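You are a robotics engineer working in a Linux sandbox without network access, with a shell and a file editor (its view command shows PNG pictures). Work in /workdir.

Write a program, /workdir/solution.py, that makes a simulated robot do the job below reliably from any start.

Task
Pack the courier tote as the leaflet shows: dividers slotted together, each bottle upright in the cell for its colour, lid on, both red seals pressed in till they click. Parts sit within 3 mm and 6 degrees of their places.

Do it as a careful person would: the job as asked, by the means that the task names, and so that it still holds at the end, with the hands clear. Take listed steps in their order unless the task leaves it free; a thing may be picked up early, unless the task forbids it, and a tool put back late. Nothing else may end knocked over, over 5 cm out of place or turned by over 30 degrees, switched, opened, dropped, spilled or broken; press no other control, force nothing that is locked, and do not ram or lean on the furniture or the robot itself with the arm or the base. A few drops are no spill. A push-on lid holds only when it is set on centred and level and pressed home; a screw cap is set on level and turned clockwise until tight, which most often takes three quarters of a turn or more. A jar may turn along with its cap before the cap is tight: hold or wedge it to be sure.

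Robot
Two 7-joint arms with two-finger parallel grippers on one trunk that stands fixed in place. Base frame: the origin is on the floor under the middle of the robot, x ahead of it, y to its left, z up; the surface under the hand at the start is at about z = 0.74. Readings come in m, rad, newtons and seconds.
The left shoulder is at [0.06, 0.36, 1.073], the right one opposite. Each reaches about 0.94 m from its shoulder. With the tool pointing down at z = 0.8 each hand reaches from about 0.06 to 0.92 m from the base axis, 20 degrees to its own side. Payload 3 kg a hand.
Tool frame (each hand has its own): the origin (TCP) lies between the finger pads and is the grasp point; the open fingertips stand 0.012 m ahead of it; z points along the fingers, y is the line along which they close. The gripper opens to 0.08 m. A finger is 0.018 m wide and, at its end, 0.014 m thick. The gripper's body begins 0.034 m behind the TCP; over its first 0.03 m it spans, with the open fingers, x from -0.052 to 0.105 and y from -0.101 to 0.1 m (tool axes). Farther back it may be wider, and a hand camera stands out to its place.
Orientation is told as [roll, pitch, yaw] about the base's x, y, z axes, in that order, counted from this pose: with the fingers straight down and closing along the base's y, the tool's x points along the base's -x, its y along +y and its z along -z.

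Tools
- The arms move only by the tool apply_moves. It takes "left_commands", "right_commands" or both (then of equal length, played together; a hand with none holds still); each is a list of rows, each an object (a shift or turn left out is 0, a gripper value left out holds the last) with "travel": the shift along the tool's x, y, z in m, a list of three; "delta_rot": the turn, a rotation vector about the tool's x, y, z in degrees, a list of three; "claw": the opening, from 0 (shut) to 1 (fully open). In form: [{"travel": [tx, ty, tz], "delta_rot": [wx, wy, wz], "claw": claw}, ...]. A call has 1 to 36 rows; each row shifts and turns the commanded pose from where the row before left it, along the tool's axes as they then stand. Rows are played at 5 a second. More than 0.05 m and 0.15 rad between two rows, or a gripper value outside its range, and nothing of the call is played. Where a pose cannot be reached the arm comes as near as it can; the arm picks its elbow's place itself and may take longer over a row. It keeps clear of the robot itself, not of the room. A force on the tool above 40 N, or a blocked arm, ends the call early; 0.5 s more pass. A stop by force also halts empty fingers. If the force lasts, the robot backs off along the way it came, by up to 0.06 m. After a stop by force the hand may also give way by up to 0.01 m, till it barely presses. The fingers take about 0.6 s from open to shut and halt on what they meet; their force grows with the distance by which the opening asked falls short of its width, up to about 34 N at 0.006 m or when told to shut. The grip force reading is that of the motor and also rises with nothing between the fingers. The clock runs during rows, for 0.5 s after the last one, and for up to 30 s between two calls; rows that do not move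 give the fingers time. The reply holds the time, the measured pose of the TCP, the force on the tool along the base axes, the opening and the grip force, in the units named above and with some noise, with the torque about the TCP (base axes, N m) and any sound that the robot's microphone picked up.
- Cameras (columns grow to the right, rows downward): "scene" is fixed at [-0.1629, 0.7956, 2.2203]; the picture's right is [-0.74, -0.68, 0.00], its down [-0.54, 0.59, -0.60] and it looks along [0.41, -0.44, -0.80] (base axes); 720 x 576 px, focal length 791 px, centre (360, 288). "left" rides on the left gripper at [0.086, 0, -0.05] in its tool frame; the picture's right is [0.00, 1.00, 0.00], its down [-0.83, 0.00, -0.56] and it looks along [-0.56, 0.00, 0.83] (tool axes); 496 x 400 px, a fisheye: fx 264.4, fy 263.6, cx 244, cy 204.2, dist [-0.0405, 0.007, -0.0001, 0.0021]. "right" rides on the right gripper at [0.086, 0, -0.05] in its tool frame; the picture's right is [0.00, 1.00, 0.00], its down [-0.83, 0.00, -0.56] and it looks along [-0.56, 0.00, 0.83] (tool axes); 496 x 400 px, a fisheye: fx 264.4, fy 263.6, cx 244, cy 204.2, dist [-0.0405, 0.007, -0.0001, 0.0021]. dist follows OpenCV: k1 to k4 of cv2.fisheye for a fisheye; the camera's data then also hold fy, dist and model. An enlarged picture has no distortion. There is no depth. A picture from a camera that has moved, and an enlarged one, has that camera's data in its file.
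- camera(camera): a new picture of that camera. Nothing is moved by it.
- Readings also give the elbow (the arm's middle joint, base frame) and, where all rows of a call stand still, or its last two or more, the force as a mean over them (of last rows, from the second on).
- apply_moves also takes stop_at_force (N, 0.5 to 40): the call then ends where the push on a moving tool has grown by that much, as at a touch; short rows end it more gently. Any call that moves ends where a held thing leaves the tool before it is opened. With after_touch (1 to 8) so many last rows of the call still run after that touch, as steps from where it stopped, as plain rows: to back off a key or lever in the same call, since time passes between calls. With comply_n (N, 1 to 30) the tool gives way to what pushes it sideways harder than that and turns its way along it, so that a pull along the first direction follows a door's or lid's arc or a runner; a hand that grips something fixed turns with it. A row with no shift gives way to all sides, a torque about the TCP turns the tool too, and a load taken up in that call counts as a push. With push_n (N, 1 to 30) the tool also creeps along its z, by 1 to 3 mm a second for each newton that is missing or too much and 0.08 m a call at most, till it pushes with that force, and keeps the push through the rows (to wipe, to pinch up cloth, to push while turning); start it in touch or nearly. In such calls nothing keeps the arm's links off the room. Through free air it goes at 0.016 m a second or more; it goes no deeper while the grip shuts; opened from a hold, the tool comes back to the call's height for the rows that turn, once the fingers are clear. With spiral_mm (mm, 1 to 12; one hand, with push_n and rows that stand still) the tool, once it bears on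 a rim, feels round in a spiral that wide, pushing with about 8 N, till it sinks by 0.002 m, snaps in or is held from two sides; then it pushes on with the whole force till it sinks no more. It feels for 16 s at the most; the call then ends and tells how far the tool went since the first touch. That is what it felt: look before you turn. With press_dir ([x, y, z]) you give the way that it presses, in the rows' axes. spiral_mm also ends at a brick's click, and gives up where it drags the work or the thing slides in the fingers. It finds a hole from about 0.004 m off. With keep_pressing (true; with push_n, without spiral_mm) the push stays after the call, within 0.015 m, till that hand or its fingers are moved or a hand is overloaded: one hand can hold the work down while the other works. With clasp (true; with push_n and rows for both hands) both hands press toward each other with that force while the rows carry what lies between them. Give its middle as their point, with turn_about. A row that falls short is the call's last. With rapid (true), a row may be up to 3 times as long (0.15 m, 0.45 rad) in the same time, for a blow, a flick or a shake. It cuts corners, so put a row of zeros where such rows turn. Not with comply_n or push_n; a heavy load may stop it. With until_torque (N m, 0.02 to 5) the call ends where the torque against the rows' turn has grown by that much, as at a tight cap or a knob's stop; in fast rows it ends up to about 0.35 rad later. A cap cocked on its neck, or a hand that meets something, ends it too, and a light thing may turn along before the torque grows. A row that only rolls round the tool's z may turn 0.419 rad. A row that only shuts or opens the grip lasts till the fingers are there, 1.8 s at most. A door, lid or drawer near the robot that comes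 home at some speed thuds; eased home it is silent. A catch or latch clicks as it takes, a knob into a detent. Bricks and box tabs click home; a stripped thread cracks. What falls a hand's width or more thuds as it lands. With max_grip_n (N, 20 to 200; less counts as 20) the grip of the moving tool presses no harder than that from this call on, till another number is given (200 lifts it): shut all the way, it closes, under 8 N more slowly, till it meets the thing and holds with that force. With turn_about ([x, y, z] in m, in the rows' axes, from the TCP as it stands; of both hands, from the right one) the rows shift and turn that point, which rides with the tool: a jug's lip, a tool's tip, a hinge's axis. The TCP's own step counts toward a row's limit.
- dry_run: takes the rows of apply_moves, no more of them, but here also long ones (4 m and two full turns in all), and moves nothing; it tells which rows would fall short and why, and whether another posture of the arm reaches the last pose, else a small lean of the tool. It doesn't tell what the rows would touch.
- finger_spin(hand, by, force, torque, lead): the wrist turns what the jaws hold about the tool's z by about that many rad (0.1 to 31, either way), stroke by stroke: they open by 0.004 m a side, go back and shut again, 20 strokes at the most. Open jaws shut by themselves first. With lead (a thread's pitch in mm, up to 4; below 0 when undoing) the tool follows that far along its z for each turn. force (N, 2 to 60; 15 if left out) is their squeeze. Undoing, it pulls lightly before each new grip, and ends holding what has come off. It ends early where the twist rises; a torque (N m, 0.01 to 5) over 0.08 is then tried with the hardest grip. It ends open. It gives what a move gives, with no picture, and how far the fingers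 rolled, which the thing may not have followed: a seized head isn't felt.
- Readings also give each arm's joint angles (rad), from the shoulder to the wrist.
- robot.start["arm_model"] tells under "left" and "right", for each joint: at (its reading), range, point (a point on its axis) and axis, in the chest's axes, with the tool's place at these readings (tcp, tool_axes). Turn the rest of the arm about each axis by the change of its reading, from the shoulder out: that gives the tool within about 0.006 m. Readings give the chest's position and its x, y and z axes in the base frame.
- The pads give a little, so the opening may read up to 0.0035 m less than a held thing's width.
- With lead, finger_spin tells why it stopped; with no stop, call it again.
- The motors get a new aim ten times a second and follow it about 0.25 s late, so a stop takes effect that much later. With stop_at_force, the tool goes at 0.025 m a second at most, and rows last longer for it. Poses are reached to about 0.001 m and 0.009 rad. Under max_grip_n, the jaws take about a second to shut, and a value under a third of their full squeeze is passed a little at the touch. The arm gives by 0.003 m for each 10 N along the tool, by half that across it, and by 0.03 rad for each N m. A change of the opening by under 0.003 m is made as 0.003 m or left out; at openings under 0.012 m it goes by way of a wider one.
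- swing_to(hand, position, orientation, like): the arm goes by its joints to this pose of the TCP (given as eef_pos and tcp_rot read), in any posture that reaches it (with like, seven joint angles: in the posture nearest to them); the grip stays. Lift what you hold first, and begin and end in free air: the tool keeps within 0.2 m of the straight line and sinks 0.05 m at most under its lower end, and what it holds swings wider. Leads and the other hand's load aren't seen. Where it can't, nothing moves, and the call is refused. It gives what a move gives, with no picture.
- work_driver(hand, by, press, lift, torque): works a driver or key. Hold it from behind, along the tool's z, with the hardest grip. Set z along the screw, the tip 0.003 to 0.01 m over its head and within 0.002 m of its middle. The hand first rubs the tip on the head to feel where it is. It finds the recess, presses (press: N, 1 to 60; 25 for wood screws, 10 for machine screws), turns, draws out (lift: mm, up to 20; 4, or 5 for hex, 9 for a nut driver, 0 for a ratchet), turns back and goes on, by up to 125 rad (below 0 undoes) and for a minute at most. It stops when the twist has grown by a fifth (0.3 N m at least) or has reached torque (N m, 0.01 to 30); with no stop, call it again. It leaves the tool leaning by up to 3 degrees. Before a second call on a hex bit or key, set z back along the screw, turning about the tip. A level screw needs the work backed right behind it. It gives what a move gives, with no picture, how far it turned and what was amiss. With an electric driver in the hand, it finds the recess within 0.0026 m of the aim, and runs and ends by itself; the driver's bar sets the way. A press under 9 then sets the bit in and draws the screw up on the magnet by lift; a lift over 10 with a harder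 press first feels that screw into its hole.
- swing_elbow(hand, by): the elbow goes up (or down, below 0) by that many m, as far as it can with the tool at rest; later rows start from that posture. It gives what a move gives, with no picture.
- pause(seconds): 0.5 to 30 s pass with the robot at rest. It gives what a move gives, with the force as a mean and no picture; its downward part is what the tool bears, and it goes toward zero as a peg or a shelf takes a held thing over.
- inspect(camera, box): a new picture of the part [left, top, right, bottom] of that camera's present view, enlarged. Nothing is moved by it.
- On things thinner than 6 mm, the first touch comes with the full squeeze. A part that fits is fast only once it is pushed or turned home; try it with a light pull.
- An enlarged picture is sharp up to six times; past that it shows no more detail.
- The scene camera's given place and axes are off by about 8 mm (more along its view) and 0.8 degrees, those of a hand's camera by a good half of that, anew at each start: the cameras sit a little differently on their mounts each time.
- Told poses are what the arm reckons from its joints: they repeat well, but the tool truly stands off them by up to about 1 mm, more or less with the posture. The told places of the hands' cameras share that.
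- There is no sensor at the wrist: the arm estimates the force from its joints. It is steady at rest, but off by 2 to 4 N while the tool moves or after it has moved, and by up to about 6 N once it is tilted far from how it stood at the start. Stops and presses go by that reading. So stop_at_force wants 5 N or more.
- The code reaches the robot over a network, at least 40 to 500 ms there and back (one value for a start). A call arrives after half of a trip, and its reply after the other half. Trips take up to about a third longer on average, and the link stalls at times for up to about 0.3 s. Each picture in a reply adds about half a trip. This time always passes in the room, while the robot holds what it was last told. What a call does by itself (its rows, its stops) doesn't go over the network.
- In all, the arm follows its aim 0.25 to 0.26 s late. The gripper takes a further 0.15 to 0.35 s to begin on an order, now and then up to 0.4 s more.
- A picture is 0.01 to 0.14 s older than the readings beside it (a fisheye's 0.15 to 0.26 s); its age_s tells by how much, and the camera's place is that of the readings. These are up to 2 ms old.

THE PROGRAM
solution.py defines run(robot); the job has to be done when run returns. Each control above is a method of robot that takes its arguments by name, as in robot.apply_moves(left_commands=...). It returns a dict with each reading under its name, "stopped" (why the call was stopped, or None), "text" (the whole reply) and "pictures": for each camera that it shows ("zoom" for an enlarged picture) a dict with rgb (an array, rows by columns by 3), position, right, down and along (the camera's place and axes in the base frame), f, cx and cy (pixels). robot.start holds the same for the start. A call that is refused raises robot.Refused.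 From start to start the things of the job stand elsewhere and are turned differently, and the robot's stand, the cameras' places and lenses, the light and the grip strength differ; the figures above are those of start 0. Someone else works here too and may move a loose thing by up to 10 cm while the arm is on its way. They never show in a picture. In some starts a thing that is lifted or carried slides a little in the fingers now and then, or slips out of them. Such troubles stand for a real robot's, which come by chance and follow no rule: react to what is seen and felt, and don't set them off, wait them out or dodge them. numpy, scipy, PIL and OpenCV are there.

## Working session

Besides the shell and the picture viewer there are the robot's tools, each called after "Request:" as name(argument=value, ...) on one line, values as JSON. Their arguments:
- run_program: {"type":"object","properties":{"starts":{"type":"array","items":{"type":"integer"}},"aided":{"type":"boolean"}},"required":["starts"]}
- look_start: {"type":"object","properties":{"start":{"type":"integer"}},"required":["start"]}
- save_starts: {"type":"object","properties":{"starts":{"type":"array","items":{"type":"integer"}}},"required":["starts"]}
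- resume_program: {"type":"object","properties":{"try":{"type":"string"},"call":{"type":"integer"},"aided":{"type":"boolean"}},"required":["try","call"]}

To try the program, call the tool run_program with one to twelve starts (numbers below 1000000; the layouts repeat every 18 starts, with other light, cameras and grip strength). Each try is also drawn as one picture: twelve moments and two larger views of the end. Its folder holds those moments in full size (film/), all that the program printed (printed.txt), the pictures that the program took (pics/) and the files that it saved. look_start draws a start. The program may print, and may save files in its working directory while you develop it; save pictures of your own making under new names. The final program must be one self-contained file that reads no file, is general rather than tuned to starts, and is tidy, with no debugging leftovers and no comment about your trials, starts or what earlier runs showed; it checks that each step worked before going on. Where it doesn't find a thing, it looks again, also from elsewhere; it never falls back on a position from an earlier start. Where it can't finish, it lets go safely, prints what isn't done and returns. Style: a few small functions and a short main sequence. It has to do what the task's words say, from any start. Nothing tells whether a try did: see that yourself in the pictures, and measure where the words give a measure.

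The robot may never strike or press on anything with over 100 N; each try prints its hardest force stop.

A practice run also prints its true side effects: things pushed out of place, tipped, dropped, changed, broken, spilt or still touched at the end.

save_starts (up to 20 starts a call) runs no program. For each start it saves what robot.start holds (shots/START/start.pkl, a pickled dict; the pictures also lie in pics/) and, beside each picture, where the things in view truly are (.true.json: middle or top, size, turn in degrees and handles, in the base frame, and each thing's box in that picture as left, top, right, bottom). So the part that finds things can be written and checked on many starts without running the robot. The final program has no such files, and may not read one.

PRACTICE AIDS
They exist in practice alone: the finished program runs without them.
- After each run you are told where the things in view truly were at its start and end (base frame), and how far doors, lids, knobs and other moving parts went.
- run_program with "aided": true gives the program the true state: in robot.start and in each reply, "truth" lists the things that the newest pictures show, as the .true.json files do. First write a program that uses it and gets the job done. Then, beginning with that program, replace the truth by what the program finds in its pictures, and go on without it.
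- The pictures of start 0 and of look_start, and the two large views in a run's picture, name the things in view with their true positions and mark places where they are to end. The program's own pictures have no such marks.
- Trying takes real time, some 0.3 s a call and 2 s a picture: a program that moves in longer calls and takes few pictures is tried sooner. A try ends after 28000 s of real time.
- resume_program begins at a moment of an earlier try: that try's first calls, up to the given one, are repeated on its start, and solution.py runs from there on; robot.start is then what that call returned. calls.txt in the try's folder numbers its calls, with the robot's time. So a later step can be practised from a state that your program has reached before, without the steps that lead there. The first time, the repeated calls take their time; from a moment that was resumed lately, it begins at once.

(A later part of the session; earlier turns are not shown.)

```bash
cd /workdir; cat src/e_steps.py | sed -n 341,700p
```

```text
def pushing_holds(divider, face, way):
    """The shut fingers behind the divider's hindmost points, each time just over one of the known tops."""
    local = apply(np.linalg.inv(way), face)
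    back = local[:, 0].min()
    return [Hold(np.linalg.inv(divider.pose) @ way @ frame((back - 0.022, y, 0)) @ pinching(top + 1.2, yaw, pitch),
                 0, 0, 0, 40 * abs(y) + abs(pitch) / 30 + top / 100)
            for x, y, z in local if x < back + 12 * MM and abs(y) < 0.02 for top in TOPS if 1 < z / MM - top < 30
            for yaw in range(0, 360, 90) for pitch in (-15, 0, 15, 30)]


def slide_out(bench, divider):
    """Pushes the divider along one of its edges to where it has more room; tells whether it could."""
    face = apply(divider.pose, list(product(np.linspace(-1, 1, 7) * divider.shape.half, [0], mm(0, 15, 30, 45, 60))))
    ways = [frame([*divider.middle[:2], TABLE], heading(sign * divider.pose[:3, axis]))
            for axis in (0, 2) for sign in (1, -1)]

    def merit(way, length):
        end = face + length * way[:3, 0]
        return min(bench.room_at(end, divider).min(), 0.04) - 0.05 * (length + np.hypot(*end.mean(0)[:2] - (0.55, 0)))

    for way, length in sorted(product(ways, mm(*range(40, 240, 20))), key=lambda option: -merit(*option)):
        swept = [column for other in bench.others(divider) for column in columns(other, -length * way[:3, 0])]
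        if any(((face[:, 2] < top - 5 * MM) & (outside(sides, face) < -4 * MM)).any() for top, sides in swept):
            continue
        plan = choose(bench, [divider], pushing_holds(divider, face, way), [divider.pose], 6 * MM,
                      swept + list(columns(divider)))
        if plan:
            plan.goal = divider.pose = frame((length + 0.01) * way[:3, 0]) @ plan.start
            sweep(plan)
            return True
    return False


def take_by_top(bench, divider, goals):
    """Takes a divider that stands upright, or that lies flat, which needs both hands; returns the plan, if any."""
    upright, flat = divider.pose[2, 2] > 0.9999, divider.spread is not ASKEW
    plan = (choose(bench, [divider], DIVIDER_HOLDS, goals) if upright
            else flat and choose(bench, [divider], edge_holds(divider, 1, [(0, 0)]), [divider.pose]))
    if plan:
        seize(bench, plan)
        if not upright:
            plan = hand_over(bench, plan, holding((6 - divider.shape.half / MM, 0, DIVIDER_HEIGHT / 2), 0, -90))
            plan = hand_over(bench, plan, DIVIDER_HOLDS[0].tool)
            plan.goal = min(goals, key=lambda goal: plan.arm.strain(plan.pose(goal)))
    return plan


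def retrieve(bench, shape, seat, goals):
    """Finds a divider that has gone astray and takes it by its top; returns the plan, or None if it is in its seat."""
    bench.left.cruise = bench.right.cruise = max(CRUISE, TABLE + 0.11 + 2 * shape.half)
    way = np.linspace(bench.trail[-1], apply(seat, mm(0, 0, DIVIDER_HEIGHT)), 3)
    for _ in range(8):
        divider = find_divider(bench, shape, [bench.trail[0], *way[[2, 0, 1]]])
        bench.trail.insert(0, divider.middle)
        local = np.linalg.inv(seat) @ divider.pose
        if min(local[2, 2], abs(local[0, 0])) > 0.99 and (np.abs(local[:3, 3]) < mm(6, 6, 20)).all():
            return None
        bench.loose.append(divider)
        plan = take_by_top(bench, divider, goals)
        if plan:
            return plan
        if not any(remedy(bench, divider) for remedy in (lay_flat, clear_around, slide_out)):
            pull_tote(bench, divider)
            break
        bench.trail.insert(0, divider.middle)
        bench.loose.remove(divider)
    raise Trouble(f"no hand can take the {shape.name} as it lies")


# ------------------------------------------------------------------ the job

def unrack(bench, slot, goals):
    """Takes the divider out of that slot; returns the plan."""
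    if not bench.of(RACK):
        raise Trouble("the rack is not to be seen")
    rack = bench.of(RACK)[0]
    home = racked(rack, slot)
    divider = min(bench.of(home.shape), key=lambda thing: np.linalg.norm(thing.at - home.at))
    divider.pose, bench.trail = home.pose, [home.middle]
    plan = choose(bench, [divider], DIVIDER_HOLDS, goals)
    if plan is None:
        raise Trouble("no hand can bring the divider to the tote")
    bench.slots.remove(slot)
    pick(bench, plan, rack)
    return plan


def pack_divider(bench, slot, x):
    shape, yaw, short = (LONG_DIVIDER, 0, 8) if slot == RACK_SLOTS[0] else (SHORT_DIVIDER, 90, 17)
    seat = frame(mm(x, 0, FLOOR), yaw)
    goals = alike(bench.tote.pose @ seat @ frame(mm(0, 0, short)), 180)
    plan = unrack(bench, slot, goals) if slot in bench.slots else retrieve(bench, shape, bench.tote.pose @ seat, goals)
    bench.left.cruise = bench.right.cruise = CRUISE
    if plan:
        bring(plan, 0.125, bench.tote)
        if lower(plan, (102 - short, 82 - short, 67 - short, 6, 0)) > 6 * MM:
            raise Trouble("the divider did not go in")
        let_go(bench, plan)
    if abs(touch(bench, apply(bench.tote.pose @ seat, mm(0, 0, DIVIDER_HEIGHT)), 22 * MM)[1]) > 2.5 * MM:
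        raise Trouble("the divider does not sit at its height")
    bench.pack(shape, seat)


def stand_up(bench, bottles):
    """Sets one of those bottles upright on a free part of the table."""
    goals = [pose for at in bench.free_places()[:8] for pose in alike(frame(at), 30)]
    if any(bottle.shape in BOTTLES.values() for bottle in bottles):
        plan = arrange(bench, bottles, BOTTLE_HOLDS, goals, 4 * MM)
    else:
        plan = arrange(bench, bottles, FALLEN_HOLDS, goals, lifts=FALLEN_LIFTS)
    pick(bench, plan)
    set_down(bench, plan)
    plan.thing.shape = BOTTLES[plan.thing.shape.colour]


def off_centre(bench, bottle, seat):
    """The shift that would bring a bottle in the tote to its seat."""
    arm, pose = bench.arm_over(bench.tote.at + mm(0, 0, RIM))
    view = examine(arm, bench.tote, pose)
    cap = Thing(CAPS[bottle.shape.colour], measure(bench.tote, [view]) @ bottle.pose)
    measure(cap, [view], 0.75)
    bottle.pose = cap.pose
    note('off_centre', np.round(1000 * ((bench.tote.pose @ seat)[:3, 3] - bottle.at), 1))
    return (bench.tote.pose @ seat)[:3, 3] - bottle.at


def rock(bench, bottle, seat, shift):
    """Tips a bottle against the corner that it stands too near for the fingers, so that its foot slides off it."""
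    arm, _ = bench.arm_over(bench.tote.at + mm(0, 0, RIM))
    way = bench.tote.pose[:3, :2] @ np.sign(seat[:2, 3]) / np.sqrt(2)
    at = bottle.at + mm(0, 0, BOTTLE_HEIGHT - 1) - 23 * MM * way
    pose = min((arm.unwound(Pose(at, heading(way) + turn)) for turn in (0, 180)), key=arm.strain)
    arm.travel(pose.up(0.04))
    arm.grip(0)
    if not arm.feel(pose):
        arm.feel(replace(pose, at=at + min(13 * MM + shift @ way, 10 * MM) * way + mm(0, 0, 6)), step=1.5 * MM)
        note('rocked', 1000 * (arm.pose().at - at), arm.read('wrist_force'))
        arm.feel(pose.up(10 * MM), step=1.5 * MM)


def centre(bench, bottle, seat):
    """Shifts a bottle to the middle of its cell."""
    for tolerance in mm(2, 2, 2, 2.4, 2.4, 2.7):
        shift = off_centre(bench, bottle, seat)
        if np.linalg.norm(shift) < tolerance:
            return
        plan = choose(bench, [bottle], CELL_HOLDS, alike(frame(shift) @ bottle.pose, 0), 4 * MM)
        if plan:
            grasp(bench, plan, bench.tote)
            plan.goal[:3, 3] = plan.start[:3, 3] + shift
            plan.arm.feel(plan.arm.pose().up(22 * MM), force=15)
            lower(plan, (22, 12, 3, -3))
            let_go(bench, plan)
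        else:
            rock(bench, bottle, seat, shift)
    raise Trouble(f"the {bottle.shape.name} does not stay in the middle of its cell")


def next_cell(bench):
    """The first empty cell; but one whose bottle lies hemmed in waits until the others are out of the way."""
    empty = [(colour, seat) for colour, seat in CELLS if not any(part.pose is seat for part in bench.seats)]
    for colour, seat in empty:
        lifts = (plan for bottle in bench.of(FALLEN[colour])
                 for plan in plans(bench, bottle, FALLEN_LIFTS, [bottle.pose]))
        if bench.of(BOTTLES[colour]) or any(plan.score > 3.5 for plan in lifts):
            return colour, seat
    return empty[0]


def pack_bottle(bench):
    for bottle in bench.of(*BOTTLES.values(), *FALLEN.values()):
        if bottle.top > TABLE + (RIM - 2) * MM:
            stand_up(bench, [bottle])
    colour, seat = next_cell(bench)
    note('cell', colour, seat[:2, 3])
    if not bench.of(BOTTLES[colour]):
        stand_up(bench, bench.of(FALLEN[colour]))
    bottle = next(filter(bench.in_tote, bench.of(BOTTLES[colour])), None)
    if bottle is None or np.linalg.norm(off_centre(bench, bottle, seat)) > 0.02:
        things, holds = ([bottle], CELL_HOLDS) if bottle else (bench.of(BOTTLES[colour]), BOTTLE_HOLDS)
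        plan = arrange(bench, things, holds, alike(bench.tote.pose @ seat, 0), 4 * MM)
        pick(bench, plan, bottle and bench.tote)
        bring(plan, 0.115, bench.tote)
        if lower(plan, (100, 65, 26, 12, 3, -3)) > 12 * MM:
            raise Trouble("the bottle did not go in")
        let_go(bench, plan)
        bottle = plan.thing
    centre(bench, bottle, seat)
    bench.pack(bottle.shape, seat)


def check_cells(bench):
    """Looks at each packed bottle once more, and packs it anew if it has been shifted since."""
    for part in [part for part in bench.seats if part.shape in BOTTLES.values()]:
        bottle = replace(part, pose=bench.tote.pose @ part.pose)
        if np.linalg.norm(off_centre(bench, bottle, part.pose)) > 2 * MM:
            bench.seats.remove(part)
            bench.loose.append(bottle)
            pack_bottle(bench)
    while len(bench.packed(*BOTTLES.values())) < len(CELLS):
        pack_bottle(bench)


def close_lid(bench):
    seat = frame(mm(0, 0, RIM - LID_LIP))
    plan = arrange(bench, bench.of(LID), LID_HOLDS, alike(bench.tote.pose @ seat, 180))
    plan.goal = measure(bench.tote, [examine(plan.arm, bench.tote, plan.pose(plan.goal))]) @ plan.goal
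    pick(bench, plan)
    bring(plan, 0.05)
    if not -2 * MM < lower(plan, (25, 10, 3, -4)) < 14 * MM:
        raise Trouble("the lid did not come to lie on the tote")
    let_go(bench, plan)
    handle = apply(plan.goal, mm(0, 0, HANDLE_TOP))
    arm, _ = touch(bench, handle, 10 * MM)
    push(arm, 15)
    if abs(arm.pose().at[2] - 12 * MM - handle[2]) > 2 * MM:
        raise Trouble("the lid is not seated")
    bench.pack(LID, seat)


def find_lid(bench, arm, yaw):
    """Measures the closed tote by its lid; returns the view and the motion from where it was thought to be."""
    lid = bench.packed(LID)[0]
    view = examine(arm, lid, Pose(lid.at, yaw))
    change = measure(lid, [view])
    bench.tote.pose = change @ bench.tote.pose
    return view, change


def allow_for_slide(plan):
    """Looks at the seal in the hand, and shifts its goal if it has slid across its pin."""
    arm, held = plan.arm, plan.arm.tool() @ np.linalg.inv(plan.hold.tool)
    tries = [Thing(replace(SEAL, colour="glossy red"), frame(mm(0, 0, -sunk)) @ held, spread=UNTURNED)
             for sunk in (0, 3, 6, 9)]
    view = arm.look(tries[1].corners(), 10 * MM)
    seal = max((fit(guess, [view], 4 * MM) for guess in tries), key=lambda thing: thing.seen)
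    ahead = apply(frame(yaw=arm.pose().yaw), [1, 0, 0])
    slide = (seal.at - held[:3, 3]) @ ahead
    note('slide', np.round(slide * 1000, 1), np.round((seal.at - held[:3, 3]) * 1000, 1), seal.seen)
    if seal.seen < 0.8:
        raise Trouble("the seal has turned in the fingers")
    if abs(slide) > 2.2 * MM:
        plan.goal = frame(-slide * ahead) @ plan.goal


def find_hole(plan):
    """Lowers the seal's pin into its hole; where it meets the rim, tries again a little to each side."""
    aim = plan.goal
    for x, y in ((0, 0), (1.2, 0), (-1.2, 0), (0, 1.2), (0, -1.2)):
        plan.goal = frame(mm(x, y, 0)) @ aim
        if lower(plan, (26, 15, 0)) < 6 * MM:
            return
    raise Trouble("the seal did not go in")


def lay_down(bench, seals):
    """Tilts a seal that stands on its head so far that it topples onto its side."""
    goals = [frame(at + mm(0, 0, 11), yaw, 120) for at in bench.free_places()[:8] for yaw in range(0, 360, 45)]
    plan = arrange(bench, seals, UPENDED_LIFTS[:1], goals, lifts=UPENDED_LIFTS)
    pick(bench, plan)
    set_down(bench, plan)


def insert_seal(bench, seat):
    if bench.of(UPENDED):
        lay_down(bench, bench.of(UPENDED))
        bench.survey(0)
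    goals = alike(bench.tote.pose @ seat @ frame(mm(0, 0, 8)), 0)
    plan = arrange(bench, bench.of(SEAL), SEAL_HOLDS, goals, 6 * MM, SEAL_LIFTS)
    arm = plan.arm
    plan.goal = find_lid(bench, arm, plan.pose(plan.goal).yaw)[1] @ plan.goal
    pick(bench, plan)
    bring(plan, 0.04)
    allow_for_slide(plan)
    find_hole(plan)
    let_go(bench, plan)


def press_seal(bench, x):
    seat = frame(mm(x, 0, RIM - LID_LIP + LID_TOP + 8))
    for inserted in (False, True):
        arm, pose = bench.arm_over(bench.tote.at + mm(0, 0, RIM))
        view, _ = find_lid(bench, arm, pose.yaw)
        head = apply(bench.tote.pose @ seat, mm(0, 0, 8))
        if view.sample(view.mask("glossy red"), head[None, None]) > 0.5:
            break
        if inserted:
            raise Trouble("the seal is not in its hole")
        insert_seal(bench, seat)
    arm, height = touch(bench, head, 14 * MM)
    if height < -3 * MM or not any(push(arm, force) for force in (22, 26, 30)):
        raise Trouble("the seal did not click")
    bench.pack(SEAL, seat)


def steps():
    """The leaflet's steps in their order, each as its name, its function and its arguments."""
    for slot, x in zip(RACK_SLOTS, (0, -PITCH, 0, PITCH)):
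        yield "divider", pack_divider, (slot, x)
    for _ in CELLS:
        yield "bottle", pack_bottle, ()
    yield "check of the cells", check_cells, ()
    yield "lid", close_lid, ()
    for x in (HOLE_X, -HOLE_X):
        yield "seal", press_seal, (x,)


def persist(bench, step, arguments, troubles):
    """Does a step; after each mishap the hands are freed and the table is surveyed anew, from another side."""
    for yaw in (0, 0, 30, -30, 15, -15) * 2:
        try:
            if not bench.surveyed:
                put_back(bench)
                bench.survey(yaw)
                note('stock', [(t.shape.name, np.round(t.middle, 3).tolist(), round(float(t.seen), 2)) for t in bench.loose])
            note('step', step.__name__, arguments)
            step(bench, *arguments)
            return True
        except troubles as trouble:
            print(f"Starting this step over: {trouble}.")
            note('NOTE', trouble)
            note('trouble', bench)
            bench.note_failure()
    return False


def run(robot):
    bench, todo = Bench(robot), list(steps())
    troubles = (Trouble, robot.Refused, ValueError)     # the last is raised by a fit to a picture that shows too little
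    while todo and persist(bench, *todo[0][1:], troubles):
        todo.pop(0)
    for finish in (lambda: put_back(bench), lambda: put_aside(bench), bench.left.park, bench.right.park):
        with suppress(*troubles):
            finish()
    print("Not done: " + ", ".join(name for name, *_ in todo) if todo else "The tote is packed and sealed.")
```

```bash
cd /workdir; cat src/d_bench.py
```

```text
# ------------------------------------------------------------------ what stands where

SURVEY = {"right": [(0.52, -0.3), (0.78, -0.3), (0.52, -0.02)], "left": [(0.52, 0.3), (0.78, 0.34), (0.76, 0.06)]}
AROUND_TOTE = mm((0, 70, 0), (140, 0, 0), (0, -70, 0), (-140, 0, 0))
OVER_TOTE = mm(*product(range(-130, 131, 5), range(-70, 71, 5), range(RIM - 2, 160, 5)))
MAP_STEP = 4 * MM
MAP_X, MAP_Y = np.meshgrid(*[np.arange(low, high, MAP_STEP) for low, high in WORK_AREA])


@lru_cache
def hand_points(opening):
    """Points on the hand's skin (tool frame), and the margin that each stands for."""
    points, margins = [], []
    for k, piece in enumerate(hand_pieces(opening)):
        low, high, step = piece.min(0), piece.max(0), (4 if k < 6 else 9) * MM
        cloud = np.array(list(product(*[np.linspace(a, b, int((b - a) / step) + 2) for a, b in zip(low, high)])))
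        points.append(cloud[(np.isclose(cloud, low) | np.isclose(cloud, high)).any(1)])
        margins.append(np.full(len(points[-1]), 0 if k < 6 else 3 * MM))
    return np.vstack(points), np.concatenate(margins)


def columns(thing, sweep=0):
    """Each solid piece of the thing, swept by that shift, as its top and the half-planes that bound its plan."""
    for piece in thing.shape.solid or thing.shape.pieces:
        points = apply(thing.pose, piece)
        yield points[:, 2].max(), ConvexHull(np.vstack([points, points + sweep])[:, :2]).equations


def outside(sides, points):
    return (points[:, :2] @ sides[:, :2].T + sides[:, 2]).max(1)


def gaps(thing, points):
    """How far those points lie outside the thing's plan."""
    return np.min([outside(sides, points) for _, sides in columns(thing)], axis=0)


def racked(rack, slot):
    shape = LONG_DIVIDER if slot == RACK_SLOTS[0] else SHORT_DIVIDER
    return Thing(shape, rack.pose @ frame(mm(slot, 0, RACK_FLOOR), 90))


class Bench:
    """What is known about the table and the parts on it."""

    def __init__(self, robot):
        self.left, self.right = self.arms = Arm(robot, "left"), Arm(robot, "right")
        self.left.other, self.right.other = self.right, self.left
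        self.tote, self.loose = None, []
        self.slots = set(RACK_SLOTS)    # those whose divider has not been touched
        self.trail = []             # where the divider in work has been, the latest first
        self.seats = []             # the packed parts, posed in the tote's frame
        self.plan = None            # the plan that was chosen last
        self.held = None            # the plan for the part that is in a hand
        self.failures = []          # the arms and poses at which plans went wrong
        self.calibrated = self.surveyed = False
        self.back, self.room = np.full(len(MAP_Y), WORK_AREA[0][1]), None

    def of(self, *shapes):
        return [thing for thing in self.loose if thing.shape in shapes]

    def packed(self, *shapes):
        return [replace(part, pose=self.tote.pose @ part.pose) for part in self.seats
                if part.shape in shapes or not shapes]

    def others(self, thing=None):
        return [other for other in self.loose + self.packed() + [self.tote] if other is not thing]

    def pack(self, shape, seat):
        self.seats.append(Thing(shape, seat))
        at = self.packed()[-1].at
        self.loose = [thing for thing in self.loose if np.linalg.norm(thing.at - at) > 0.02]

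    def note_failure(self):
        plan, self.plan, self.surveyed = self.plan, None, False
        if plan and (plan is not self.held or plan.holds()):
            self.failures.append((plan.arm, plan.pose(plan.goal if plan is self.held else plan.start)))
        elif plan:
            self.trail.insert(0, np.r_[plan.arm.pose().at[:2], TABLE + 0.04])

    def failures_at(self, arm, pose):
        changes = [pose.numbers() - where.numbers() for who, where in self.failures if who is arm]
        return sum(np.linalg.norm(change[:3]) < 0.02 and np.linalg.norm(change[3:]) < 20 for change in changes)

    def arm_over(self, at):
        """The arm that is best placed to work straight down on that point, and its pose there."""
        options = [(arm, Pose(at, arm.middle_yaw(at) + 45 * arm.side)) for arm in self.arms]
        return min(options, key=lambda o: max(o[0].stretch(o[1]), 0.66) + 0.02 * o[0].parked)

    def survey(self, yaw):
        views, zooms = self.overview(yaw)
        self.find_tote(views)
        if not self.calibrated:
            self.calibrate(views)
        self.take_stock(views)
        self.map_table(views)
        haunts = [(shape, lift) for lift in (0, RIM - LID_LIP + LID_TOP, RACK_HEIGHT) for shape in (SEAL, UPENDED)]
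        self.search([[zoom] for zoom in zooms], 2, haunts, sure=0.7)
        self.surveyed = True

    def overview(self, yaw):
        """Views from over each part of the table, and enlarged ones of whatever might be a seal."""
        views, zooms, spotted = [], [], []
        for arm in self.arms[::-1]:
            poses = [arm.viewpoint(np.array([x, y, TABLE]), yaw * arm.side, 0.4, 10) for x, y in SURVEY[arm.name]]
            if self.seats:
                poses.append(arm.viewpoint(self.tote.at, yaw * arm.side, 0.36, 0, 26))
                poses += [arm.viewpoint(at, heading(self.tote.at - at) + yaw, 0.3, 15, 5)
                          for at in apply(self.tote.pose, AROUND_TOTE) if at[1] * arm.side > 0]
            for pose in filter(None, poses):
                arm.travel(pose)
                if arm.opening() < 0.07:
                    arm.grip(0.08)
                views.append(arm.look())
                zooms += [arm.look([spot], 35 * MM) for spot in self.red_spots(views[-1], spotted)]
        return views, zooms

    @staticmethod
    def red_spots(view, spotted):
        """The view's red patches, each only as long as it hasn't been enlarged from two sides."""
        for spot in spots(view, SEAL):
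            if np.linalg.norm(view.local(spot)) < 0.6 and sum(np.linalg.norm(spot - s) < 0.03 for s in spotted) < 2:
                spotted.append(spot)
                yield spot

    def find_tote(self, views):
        """Finds the tote, by its lid once that is on; its x axis points to the left at first and keeps its sense."""
        if not self.calibrated:
            found = [tote for view in views for tote in detect([view], TOTE, spread=(0.03, 0.03, 0.01, 0, 0, 0.3))]
        elif self.packed(LID):
            found = detect(views, LID, lift=RIM - LID_LIP)
        else:
            found = detect(views, TOTE) + [fit(replace(self.tote), views)]
        best = max(found, key=lambda thing: thing.seen, default=None)
        if best is None or best.seen < SURE:
            raise Trouble("the tote is not to be seen")
        former = self.tote.yaw if self.calibrated else 90
        self.tote = Thing(TOTE, frame([*best.at[:2], TABLE], former + wrap(2 * (best.yaw - former)) / 2))

    def calibrate(self, views):
        """Finds, by the tote, how each camera sits on its hand."""
        top = self.tote.at + mm(0, 0, RIM)
        for arm in self.arms[::-1]:
            arm.mount, close = np.zeros(6), []
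            for turn, height, pitch in ((100, 0.23, 0), (35, 0.3, 15), (-35, 0.2, 0), (-100, 0.25, 0), (0, 0.22, -20)):
                pose = arm.viewpoint(top, arm.middle_yaw(top) + turn * arm.side, height, pitch)
                if pose:
                    arm.travel(pose)
                    close.append(arm.look(self.tote.corners()))
            fit(self.tote, close, calibrate=True)
            fit(self.tote, close + [view for view in views if view.arm is arm], 4 * MM, calibrate=True)
            if min(match_edges(view, self.tote, 1.5 * MM)[1] for view in close) < SURE:
                raise Trouble("the views of the tote do not agree")
        self.calibrated = True

    def search(self, groups, count, level, askew=(), sure=SURE):
        """Lists the loose parts of a kind that there are so many of, from groups of views that are read together.

        Both level and askew tell how such a part may rest, as a shape and a height (mm), the likeliest first.
        """
        known, found = [thing for thing in self.packed() + self.loose if thing.shape.name == level[0][0].name], []
        for haunts, spread in ((level, ON_TABLE), (askew, ASKEW)):
            for shape, lift in haunts:
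                if len(found) + len(known) < count:
                    found += [thing for views in groups for thing in detect(views, shape, count, lift, spread)
                              if thing.seen > sure and self.possible(thing, found + known)]
                    found = distinct(found, 0.03)
        self.loose += found[:count - len(known)]

    def possible(self, thing, others):
        """Whether the thing is none of those others, nor a picture on a leaflet, nor inside the rack."""
        middle = thing.middle
        return (all(gaps(thing, other.middle[None])[0] > 8 * MM for other in others)
                and all(gaps(rack, middle[None])[0] > 0 or middle[2] > TABLE + 0.02 for rack in self.of(RACK))
                and middle[0] < np.interp(middle[1], MAP_Y[:, 0], self.back) + 0.02)

    def in_tote(self, thing):
        return (np.abs(apply(np.linalg.inv(self.tote.pose), thing.middle)[:2]) < mm(101, 51)).all()

    def take_stock(self, views):
        """Lists the larger parts that are still to be packed, also those that have fallen somewhere."""
        self.loose = []
        self.search([views], 1, [(RACK, 0)])
        self.loose += [racked(rack, slot) for rack in self.of(RACK) for slot in self.slots]
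        self.search([views], 1, [(LID, 0)], [(LID, lift) for lift in (10, 95, 50)])
        for colour, bottle in BOTTLES.items():
            space, packed = apply(self.tote.pose, OVER_TOTE), self.packed(bottle)
            if self.seats and len(packed) < 2:
                self.loose += tumbled(views, colour, space[gaps(packed[0], space) > -4 * MM] if packed else space)
            self.search([views], 2, [(bottle, 0), (FALLEN[colour], 0), (CAPS[colour], 0)],
                        [(FALLEN[colour], 15), (FALLEN[colour], 40), (bottle, 25)])
            for thing in self.of(bottle, CAPS[colour]):
                raised = thing.shape is bottle and fit(replace(thing, spread=UNTURNED), views, 6 * MM)
                if raised and raised.at[2] > TABLE + 7 * MM:
                    thing.pose = raised.pose
                else:
                    thing.shape, thing.at[2] = bottle, TABLE + FLOOR * MM * self.in_tote(thing)

    def map_table(self, views):
        """Maps the leaflets' foot line, and the distance to anything unknown."""
        table = np.dstack([MAP_X, MAP_Y, np.full(MAP_X.shape, TABLE)])
        known = np.uint8(np.any([view.sample(view.mask("wood"), table) > 0.9 for view in views], axis=0))
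        for thing in self.loose + [self.tote]:
            cells = (thing.corners()[:, :2] - [MAP_X[0, 0], MAP_Y[0, 0]]) / MAP_STEP
            plan = cv2.fillConvexPoly(np.zeros_like(known), cv2.convexHull(np.int32(cells)), 1)
            known |= cv2.dilate(plan, np.ones((5, 5)))
        hidden = cv2.blur(np.float32(known == 0), (26, 1), anchor=(0, 0)) > 0.9
        self.back = minimum_filter1d(np.where(hidden & (MAP_X > 0.7), MAP_X, WORK_AREA[0][1]).min(1), 9)
        self.room = cv2.distanceTransform(known, cv2.DIST_L2, 3) * MAP_STEP

    def room_at(self, points, without=None):
        """How far those points of the table are from anything that stands on it."""
        cells = (points[:, :2] - [MAP_X[0, 0], MAP_Y[0, 0]]) / MAP_STEP
        return np.min([map_coordinates(self.room, cells.T[::-1], order=0)]
                      + [gaps(thing, points) for thing in self.loose + [self.tote] if thing is not without], axis=0)

    def free_places(self):
        """Places on the table with nothing around them, the roomiest first."""
        x, y = MAP_X[::12, ::12].ravel(), MAP_Y[::12, ::12].ravel()
        room = self.room_at(np.c_[x, y])
        rating = np.minimum(room, 0.15) - 0.25 * np.hypot(x - 0.55, y)
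        return [np.array([x[k], y[k], TABLE]) for k in np.argsort(-rating) if room[k] > 0.06 and x[k] > 0.38]

    def clearance(self, arm, pose, hand, obstacles):
        """How far the hand at that pose, and on its way down to it, stays from everything."""
        points = np.vstack([apply(pose.tool(), hand[0]), arm.wrist(pose)])
        margins = np.r_[hand[1], [57 * MM] * 4]
        heights = points[:, 2] - margins
        if heights.min() < TABLE + 0.9 * MM:
            return -1.0
        leaning = np.interp(points[:, 1], MAP_Y[:, 0], self.back) + 0.6 * (heights - TABLE)
        least = (leaning - points[:, 0] - margins).min()
        for top, sides in obstacles:
            low = heights < top + 0.9 * MM
            if low.any():
                least = min(least, (outside(sides, points[low]) - margins[low]).min())
        return least


# ------------------------------------------------------------------ choosing a grasp

@dataclass(eq=False)
class Hold:
    """A way to hold a part: the tool in the part's frame, and the openings that go with it."""
    tool: np.ndarray
    width: float
    spare: float                # added to the width on the way to the part
    slack: float                # added to it to let go
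    cost: float = 0.0


@dataclass
class Plan:
    arm: Arm
    thing: Thing
    hold: Hold
    start: np.ndarray           # the part's pose, or one that looks the same
    goal: np.ndarray
    score: float
    guide: Thing = None         # what the part stands in, and is found by

    def pose(self, part):
        return self.arm.unwound(Pose.of(part @ self.hold.tool))

    def holds(self):
        return 0.6 * self.hold.width - MM < self.arm.opening() < self.hold.width + 4 * MM


def alike(pose, symmetry):
    return [pose @ frame(yaw=yaw) for yaw in range(0, 360, symmetry or 15)]


def standing(thing, pose):
    """The poses in which the thing would rest just as in that one."""
    return alike(pose, thing.shape.symmetry) if abs(pose[2, 2]) > 0.9 else [pose]


def best_pose(bench, arm, hold, parts, hand, obstacles, enough):
    """Of those poses of a part, the one at which the arm has most room and ease, with its score."""
    rated = []
    for part in (part for part in parts if (part @ hold.tool)[2, 2] < -0.45):
        pose = arm.unwound(Pose.of(part @ hold.tool))
        if arm.reaches(pose) and arm.reaches(pose.at_least(arm.cruise)):
            room = bench.clearance(arm, pose, hand, obstacles)
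            cost = arm.strain(pose) + bench.failures_at(arm, pose) ** 2
            if room > 0.15 * enough:
                rated.append((2 * np.sqrt(min(room / enough, 1.0)) + 10 * min(room, 0.02) - cost, part))
    return max(rated, key=lambda pair: pair[0], default=None)


def plans(bench, thing, holds, goals, enough=12 * MM, obstacles=None):
    """The ways to bring the thing to one of the goals, best first."""
    obstacles = obstacles or [column for other in bench.others(thing) for column in columns(other)]
    starts = standing(thing, thing.pose)
    if thing.shape in FALLEN.values() and thing.spread is ASKEW:
        starts = [thing.pose @ frame(yaw=roll) for roll in (0, 10, -10, 20, -20)]
    found = []
    for hold in holds:
        hands = hand_points(hold.width + hold.spare), hand_points(hold.width + hold.slack)
        for arm in bench.arms:
            start = best_pose(bench, arm, hold, starts, hands[0], obstacles, max(enough, hold.spare - 2 * MM))
            goal = start and best_pose(bench, arm, hold, goals, hands[1], obstacles, enough)
            if goal:
                score = start[0] + goal[0] - hold.cost - 0.3 * arm.parked
                found.append(Plan(arm, thing, hold, start[1], goal[1], score))
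    return sorted(found, key=lambda plan: -plan.score)


def holding(at, yaw=0.0, pitch=0.0, shift=(0, 0, 0)):
    """The tool in a part's frame, turned about that point and then shifted along its own axes (mm)."""
    return Pose(mm(*at), yaw, pitch).tool() @ frame(mm(*shift))


def pinching(height, yaw, pitch):
    """The tool with its pads over a part's middle and their lowest corner that high (mm)."""
    half = 9 * (np.cos(np.radians(pitch)) + abs(np.sin(np.radians(pitch))))
    return holding((0, 0, height + half), yaw, pitch, (0, 0, -3))


DIVIDER_HOLDS = [Hold(holding((0, 0, DIVIDER_HEIGHT - 3)), 3 * MM, 18 * MM, 12 * MM)]
BOTTLE_HOLDS = [Hold(holding((0, 0, BOTTLE_HEIGHT - 6), 0, pitch, (off, 0, -8)), 22 * MM, 14 * MM, 2 * MM,
                     abs(pitch) / 20 + abs(off) / 15) for pitch in (0, -10, 10, -18, 20) for off in (0, -5, 5)]
CELL_HOLDS = [replace(hold, spare=4 * MM) for hold in BOTTLE_HOLDS] + [
    Hold(holding((0, 0, BOTTLE_HEIGHT - 6), yaw, 0, (off, 0, -8)), 22 * MM, 4 * MM, 2 * MM, 0.8)
    for yaw in (0, 3, 6, 9, 12) for off in (-7, 7)]
FALLEN_HOLDS = [Hold(np.linalg.inv(FALLEN["pink"].rest) @ holding((-36, 0, 19), 180, pitch, (0, 0, -3)), 22 * MM,
                     spare * MM, 10 * MM, abs(pitch - 45) / 20 - spare / 30)
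                for pitch in (35, 45, 55) for spare in (6, 14)]
FALLEN_LIFTS = [Hold(np.linalg.inv(FALLEN["pink"].rest) @ holding((middle, 0, 19), yaw + skew, pitch, (0, 0, -back)),
                     (width + abs(skew) / 2.5) * MM, spare * MM, 8 * MM,
                     (abs(pitch) + abs(skew) - spare + 4 * back - 12) / 30)
                for middle, width, back in ((0, 38, 3), (25, 38, 3), (-35, 22, 3), (-37, 22, 8)) for yaw in (0, 180)
                for pitch in (-20, 0, 20, 40) for skew, spare in ((0, 5), (0, 14), (-22, 6), (22, 6))]
LID_HOLDS = [Hold(pinching(LID_TOP + 2, yaw, pitch), width * MM, 10 * MM, 10 * MM, abs(pitch) / 25 + yaw / 200)
             for yaw, width in ((0, 14), (90, 70)) for pitch in (-12, -6, 0, 4, 8, 12, 18, 23, 27, 32)]
SEAL_HOLDS = [Hold(np.linalg.inv(SEAL.rest) @ pinching(1.5, 180, pitch), 16 * MM, 12 * MM, 10 * MM,
                   abs(pitch - 42) / 15) for pitch in (36, 42)]
UPENDED_LIFTS = [Hold(np.linalg.inv(UPENDED.rest) @ pinching(2.5, 0, pitch), 16 * MM, 12 * MM, 10 * MM)
                 for pitch in (42, 20, 0, -18)]
SEAL_LIFTS = [Hold(np.linalg.inv(SEAL.rest) @ frame(mm(middle, 0, 0)) @ pinching(1.5, yaw + skew, pitch),
                   width * MM, 12 * MM, 10 * MM, abs(pitch) / 30 + abs(skew) / 30 + middle / 10)
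              for yaws, middle, width, skews in (((0, 180), 0, 16, (0, -15, 15)), ((0, 180), 0, 22, (-30, 30, -45, 45)),
                                                 ((90, 270), 10, 36, (0, -15, 15)))
              for yaw in yaws for skew in skews for pitch in (-18, -9, 0, 15, 30, 42)]


def face_holds(divider):
    """Holds of a divider by its faces, at its top or at a corner, opened the wider the more it leans."""
    corner, spare = divider.shape.half / MM - 8, (18 + 40 * abs(divider.pose[2, 1])) * MM
    grips = [(corner, z, pitch + more) for z, pitch in ((DIVIDER_HEIGHT - 8, 45), (8, 135))
             for more in (-45, -15, 0, 15)] + [(0, DIVIDER_HEIGHT - 3, 0)]
    return [Hold(frame(yaw=end) @ holding((x, 0, z), 0, pitch) @ frame(yaw=side), 3 * MM, spare, 14 * MM, x / 200)
            for x, z, pitch in grips for end in (0, 180) for side in (0, 180) if spare < 45 * MM]


def edge_holds(divider, height, leans):
    """Holds of a lying divider by its long edges, between the slits, down to that height (mm) over its underside.

    The hand leans by a yaw and a pitch; at yaw 0 its camera is over the nearer end.
    """
    up = np.sign(divider.pose[2, 1])
    under = frame(mm(0, -1.5 * up, DIVIDER_HEIGHT / 2), roll=-90 * up)
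    return [Hold(under @ frame(yaw=end) @ frame(mm(-x, 0, 0)) @ pinching(height, yaw, pitch),
                 (DIVIDER_HEIGHT - 4) * MM, 20 * MM, 18 * MM, x / 100 + abs(pitch) / 60)
            for x in (25, 75) for end in (0, 180) for yaw, pitch in leans
            if x * MM < divider.shape.half and abs(divider.pose[2, 1]) > 0.8]
```

```bash
cd /workdir; cat src/a_model.py; cat x_drop2.py
```

```text
"""Packs the courier tote: dividers, bottles, lid and seals, guided by the hand cameras."""
from contextlib import suppress
from dataclasses import dataclass, field, replace
from functools import lru_cache
from itertools import islice, product

import cv2
import numpy as np
from scipy.ndimage import correlate1d, map_coordinates, minimum_filter1d
from scipy.optimize import least_squares
from scipy.spatial import ConvexHull
from scipy.spatial.transform import Rotation

# ------------------------------------------------------------------ geometry

MM = 0.001
TABLE = 0.74
CRUISE = TABLE + 0.21
WORK_AREA = ((0.22, 1.04), (-0.66, 0.70))
DOWN = np.diag([-1.0, 1.0, -1.0, 1.0])


def frame(at=(0, 0, 0), yaw=0.0, pitch=0.0, roll=0.0):
    pose = np.eye(4)
    pose[:3, :3] = Rotation.from_euler("xyz", [roll, pitch, yaw], degrees=True).as_matrix()
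    pose[:3, 3] = at
    return pose


def nudge(six):
    """A shift and a rotation vector as a pose; also many at once."""
    pose = np.tile(np.eye(4), (*six.shape[:-1], 1, 1))
    pose[..., :3, :3] = Rotation.from_rotvec(six[..., 3:]).as_matrix()
    pose[..., :3, 3] = six[..., :3]
    return pose


def apply(pose, points):
    return np.asarray(points, float) @ pose[:3, :3].T + pose[:3, 3]


def heading(vector):
    return np.degrees(np.arctan2(vector[1], vector[0]))


def wrap(angle):
    return (angle + 180) % 360 - 180


def mm(*values):
    return np.array(values, float) * MM


def box(x, y, z):
    """Corners of a box, from its (low, high) limits in mm."""
    return np.array(list(product(x, y, z)), float) * MM


def turned(*rings, sides=32):
    """Vertices of a solid of revolution about z, from (radius, height) pairs in mm."""
    angle = np.linspace(0, 2 * np.pi, sides, endpoint=False)
    return np.vstack([np.c_[r * np.cos(angle), r * np.sin(angle), np.full(sides, z)]
                      for r, z in rings]) * MM


# ------------------------------------------------------------------ the parts

@dataclass(eq=False)
class Shape:
    """A part as convex pieces, with what is needed to find it from above."""
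    name: str
    colour: str
    pieces: list                # those that show its colour
    solid: list = None          # those that the hand has to keep off, if they differ
    screens: list = ()          # pieces of another colour that may hide some of it
    slits: list = ()            # those cut into it, each by its two ends
    heights: tuple = ()         # mm over the table at which its plan shows its colour
    plan: list = None           # the pieces that make up this plan, if not all
    symmetry: int = 360         # degrees after which it looks the same; 0 if round
    grid: float = 4 * MM
    rest: np.ndarray = field(default_factory=frame)

    @property
    def half(self):
        """Half its length."""
        return self.pieces[0][:, 0].max()


ON_TABLE = (30 * MM, 30 * MM, 0, 0, 0, 0.3)
UNTURNED = (10 * MM, 10 * MM, 10 * MM, 0, 0, 0)
ASKEW = (30 * MM, 30 * MM, 15 * MM, 0.3, 0.3, 0.3)


@dataclass(eq=False)
class Thing:
    shape: Shape
    pose: np.ndarray
    seen: float = 0.0           # share of its outline that the pictures confirm
    spread: tuple = ON_TABLE    # how far a fit may shift it along and turn it about the base's axes

    @property
    def at(self):
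        return self.pose[:3, 3]

    @property
    def yaw(self):
        return heading((self.pose @ np.linalg.inv(self.shape.rest))[:3, 0])

    @property
    def middle(self):
        corners = self.corners()
        return (corners.min(0) + corners.max(0)) / 2

    @property
    def top(self):
        return self.corners()[:, 2].max()

    def corners(self):
        return apply(self.pose, np.vstack(self.shape.pieces))


RIM, FLOOR, PITCH, HOLE_X = 98, 4, 50, 113
TABS = [box((101 * end, 124 * end), (-14.8, 14.8), (RIM - 5, RIM)) for end in (1, -1)]
WALLS = ([box((-101, 101), (48.5 * side, 51 * side), (0, RIM)) for side in (1, -1)]
         + [box((98.5 * end, 101 * end), (-51, 51), (0, RIM)) for end in (1, -1)])
TOTE = Shape("tote", "blue", [box((-101, 101), (-51, 51), (0, RIM))] + TABS,
             WALLS + TABS + [box((-101, 101), (-51, 51), (0, FLOOR))],
             heights=(3, RIM), plan=[0], symmetry=180)
LID_LIP, LID_TOP, HANDLE_TOP = 6, 9, 27
LID = Shape("lid", "light", [box((-124, 124), (-51, 51), (LID_LIP + 1, LID_TOP)),
                             box((-35, 35), (-7, 7), (LID_TOP, HANDLE_TOP))],
            heights=(LID_TOP,), symmetry=180)
RACK_SLOTS, RACK_FLOOR, RACK_HEIGHT, DIVIDER_HEIGHT = (66, 22, -22, -66), 5, 20, 60
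RACK = Shape("rack", "dark", [box((-88.5, 88.5), (-55, 55), (0, RACK_HEIGHT)),
                              box((-88.5, 29.5), (-95.5, -55), (0, RACK_HEIGHT + 6))],
             screens=[box((slot - 3, slot + 3), (-half, half), (RACK_FLOOR, RACK_FLOOR + DIVIDER_HEIGHT))
                      for slot, half in zip(RACK_SLOTS, (98, 48, 48, 48))], heights=(12,))
LONG_DIVIDER = Shape("long divider", "wood", [box((-97, 97), (-1.5, 1.5), (0, DIVIDER_HEIGHT))], symmetry=180,
                     slits=[mm((x, 0, 30), (x, 0, DIVIDER_HEIGHT)) for x in (-PITCH, 0, PITCH)])
SHORT_DIVIDER = Shape("short divider", "wood", [box((-47, 47), (-1.5, 1.5), (0, DIVIDER_HEIGHT))], symmetry=180,
                      slits=[mm((0, 0, 0), (0, 0, 30))])
CENTRED = frame(mm(0, 0, -DIVIDER_HEIGHT / 2))      # a divider's foot, seen from its middle
TOPS = (0, LID_TOP, RACK_HEIGHT, RACK_HEIGHT + 6, RIM)      # heights at which a thing may come to lie
BOTTLE_HEIGHT = 87
BOTTLE_PIECES = [turned((19, 40), (19, 56), (9, 68)), turned((11, 69), (11, 86), (10, BOTTLE_HEIGHT))]
BACK_ROW = ("pink", "purple", "orange", "green")    # from the left; the front row is its reverse
CELLS = [(colour, frame(mm((1.5 - k) * PITCH, y, FLOOR)))
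         for y, row in ((-PITCH / 2, BACK_ROW), (PITCH / 2, BACK_ROW[::-1])) for k, colour in enumerate(row)]
BOTTLES = {colour: Shape(colour + " bottle", colour, BOTTLE_PIECES, heights=(50, 68, 86), plan=[1],
                         symmetry=0, grid=2 * MM) for colour in BACK_ROW}
CAPS = {colour: replace(bottle, colour="lit " + colour, pieces=[turned((10.65, BOTTLE_HEIGHT))], plan=None,
                        heights=(FLOOR + BOTTLE_HEIGHT,), rest=frame(mm(0, 0, FLOOR)))
        for colour, bottle in BOTTLES.items()}      # all that shows well of a bottle in the tote
FALLEN = {colour: replace(bottle, pieces=BOTTLE_PIECES + [turned((18, 0), (19, 1), (19, 11))],
                          screens=[turned((19, 12), (19, 39))], solid=[turned((19, 0), (19, 56), (11, BOTTLE_HEIGHT))],
                          heights=(19,), plan=None, symmetry=360, rest=frame(mm(44, 0, 19), pitch=-90))
          for colour, bottle in BOTTLES.items()}
SEAL_TIP = 28
SEAL = Shape("seal", "red", [turned((8, -8), (8, 8)), turned((2.5, -8), (2.5, -23), (0.9, -SEAL_TIP))],
             heights=(8,), grid=1.5 * MM, rest=frame(mm(0, 0, 8), pitch=-90))
UPENDED = replace(SEAL, heights=(16,), plan=[0], symmetry=0, rest=frame(mm(0, 0, 8), pitch=180))


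import random as _rnd
_D = dict(armed=False, tried=set(), bench=None)
_take_up = take_up
def take_up(plan):
    if not _D['armed']: return _take_up(plan)
    _D['armed'] = False; arm = plan.arm
    arm.feel(arm.pose().up(18 * MM), force=15)
    if _rnd.random() < 0.4:
        rows = rows_through([arm.pose(), arm.pose().at_least(CRUISE)], 0.045) + [{}]; k = _rnd.choice([0, 1, 1, 2])
    else:
        arm.move(arm.pose().at_least(CRUISE))
        rows = rows_through([arm.pose()] + arm.route(arm.pose(), plan.pose(plan.goal).up(0.125)), 0.045) + [{}]; k = _rnd.randrange(max(1, len(rows) - 3))
    rows[k] = dict(rows[k], claw=0.15); _w('##### drop', plan.thing.shape.name, 'row', k, len(rows))
    arm.play(rows[:k + 4] + [{}]); arm.grip(0)
    raise Trouble('DROPPED')
_pd = pack_divider
def pack_divider(bench, slot, x):
    if slot not in _D['tried']:
        _D['tried'].add(slot); _D['armed'] = _rnd.random() < (0.35 if slot == 66 else 0.6) or slot == -66
    _pd(bench, slot, x); _w('##### packed', slot); print('packed', slot)
_steps = steps
def steps(): return list(_steps())[:4]
_run0 = _run
def persist(bench, step, arguments, troubles, _p=persist):
    n = [0]
    def limited(*a):
        n[0] += 1
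        if n[0] > 4: raise SystemExit
        return step(*a)
    limited.__name__ = step.__name__
    try: return _p(bench, limited, arguments, troubles)
    except SystemExit: return False
def _run(robot):
    _rnd.seed(int(robot.start['pictures']['left']['rgb'].sum()))
    _run0(robot)
```

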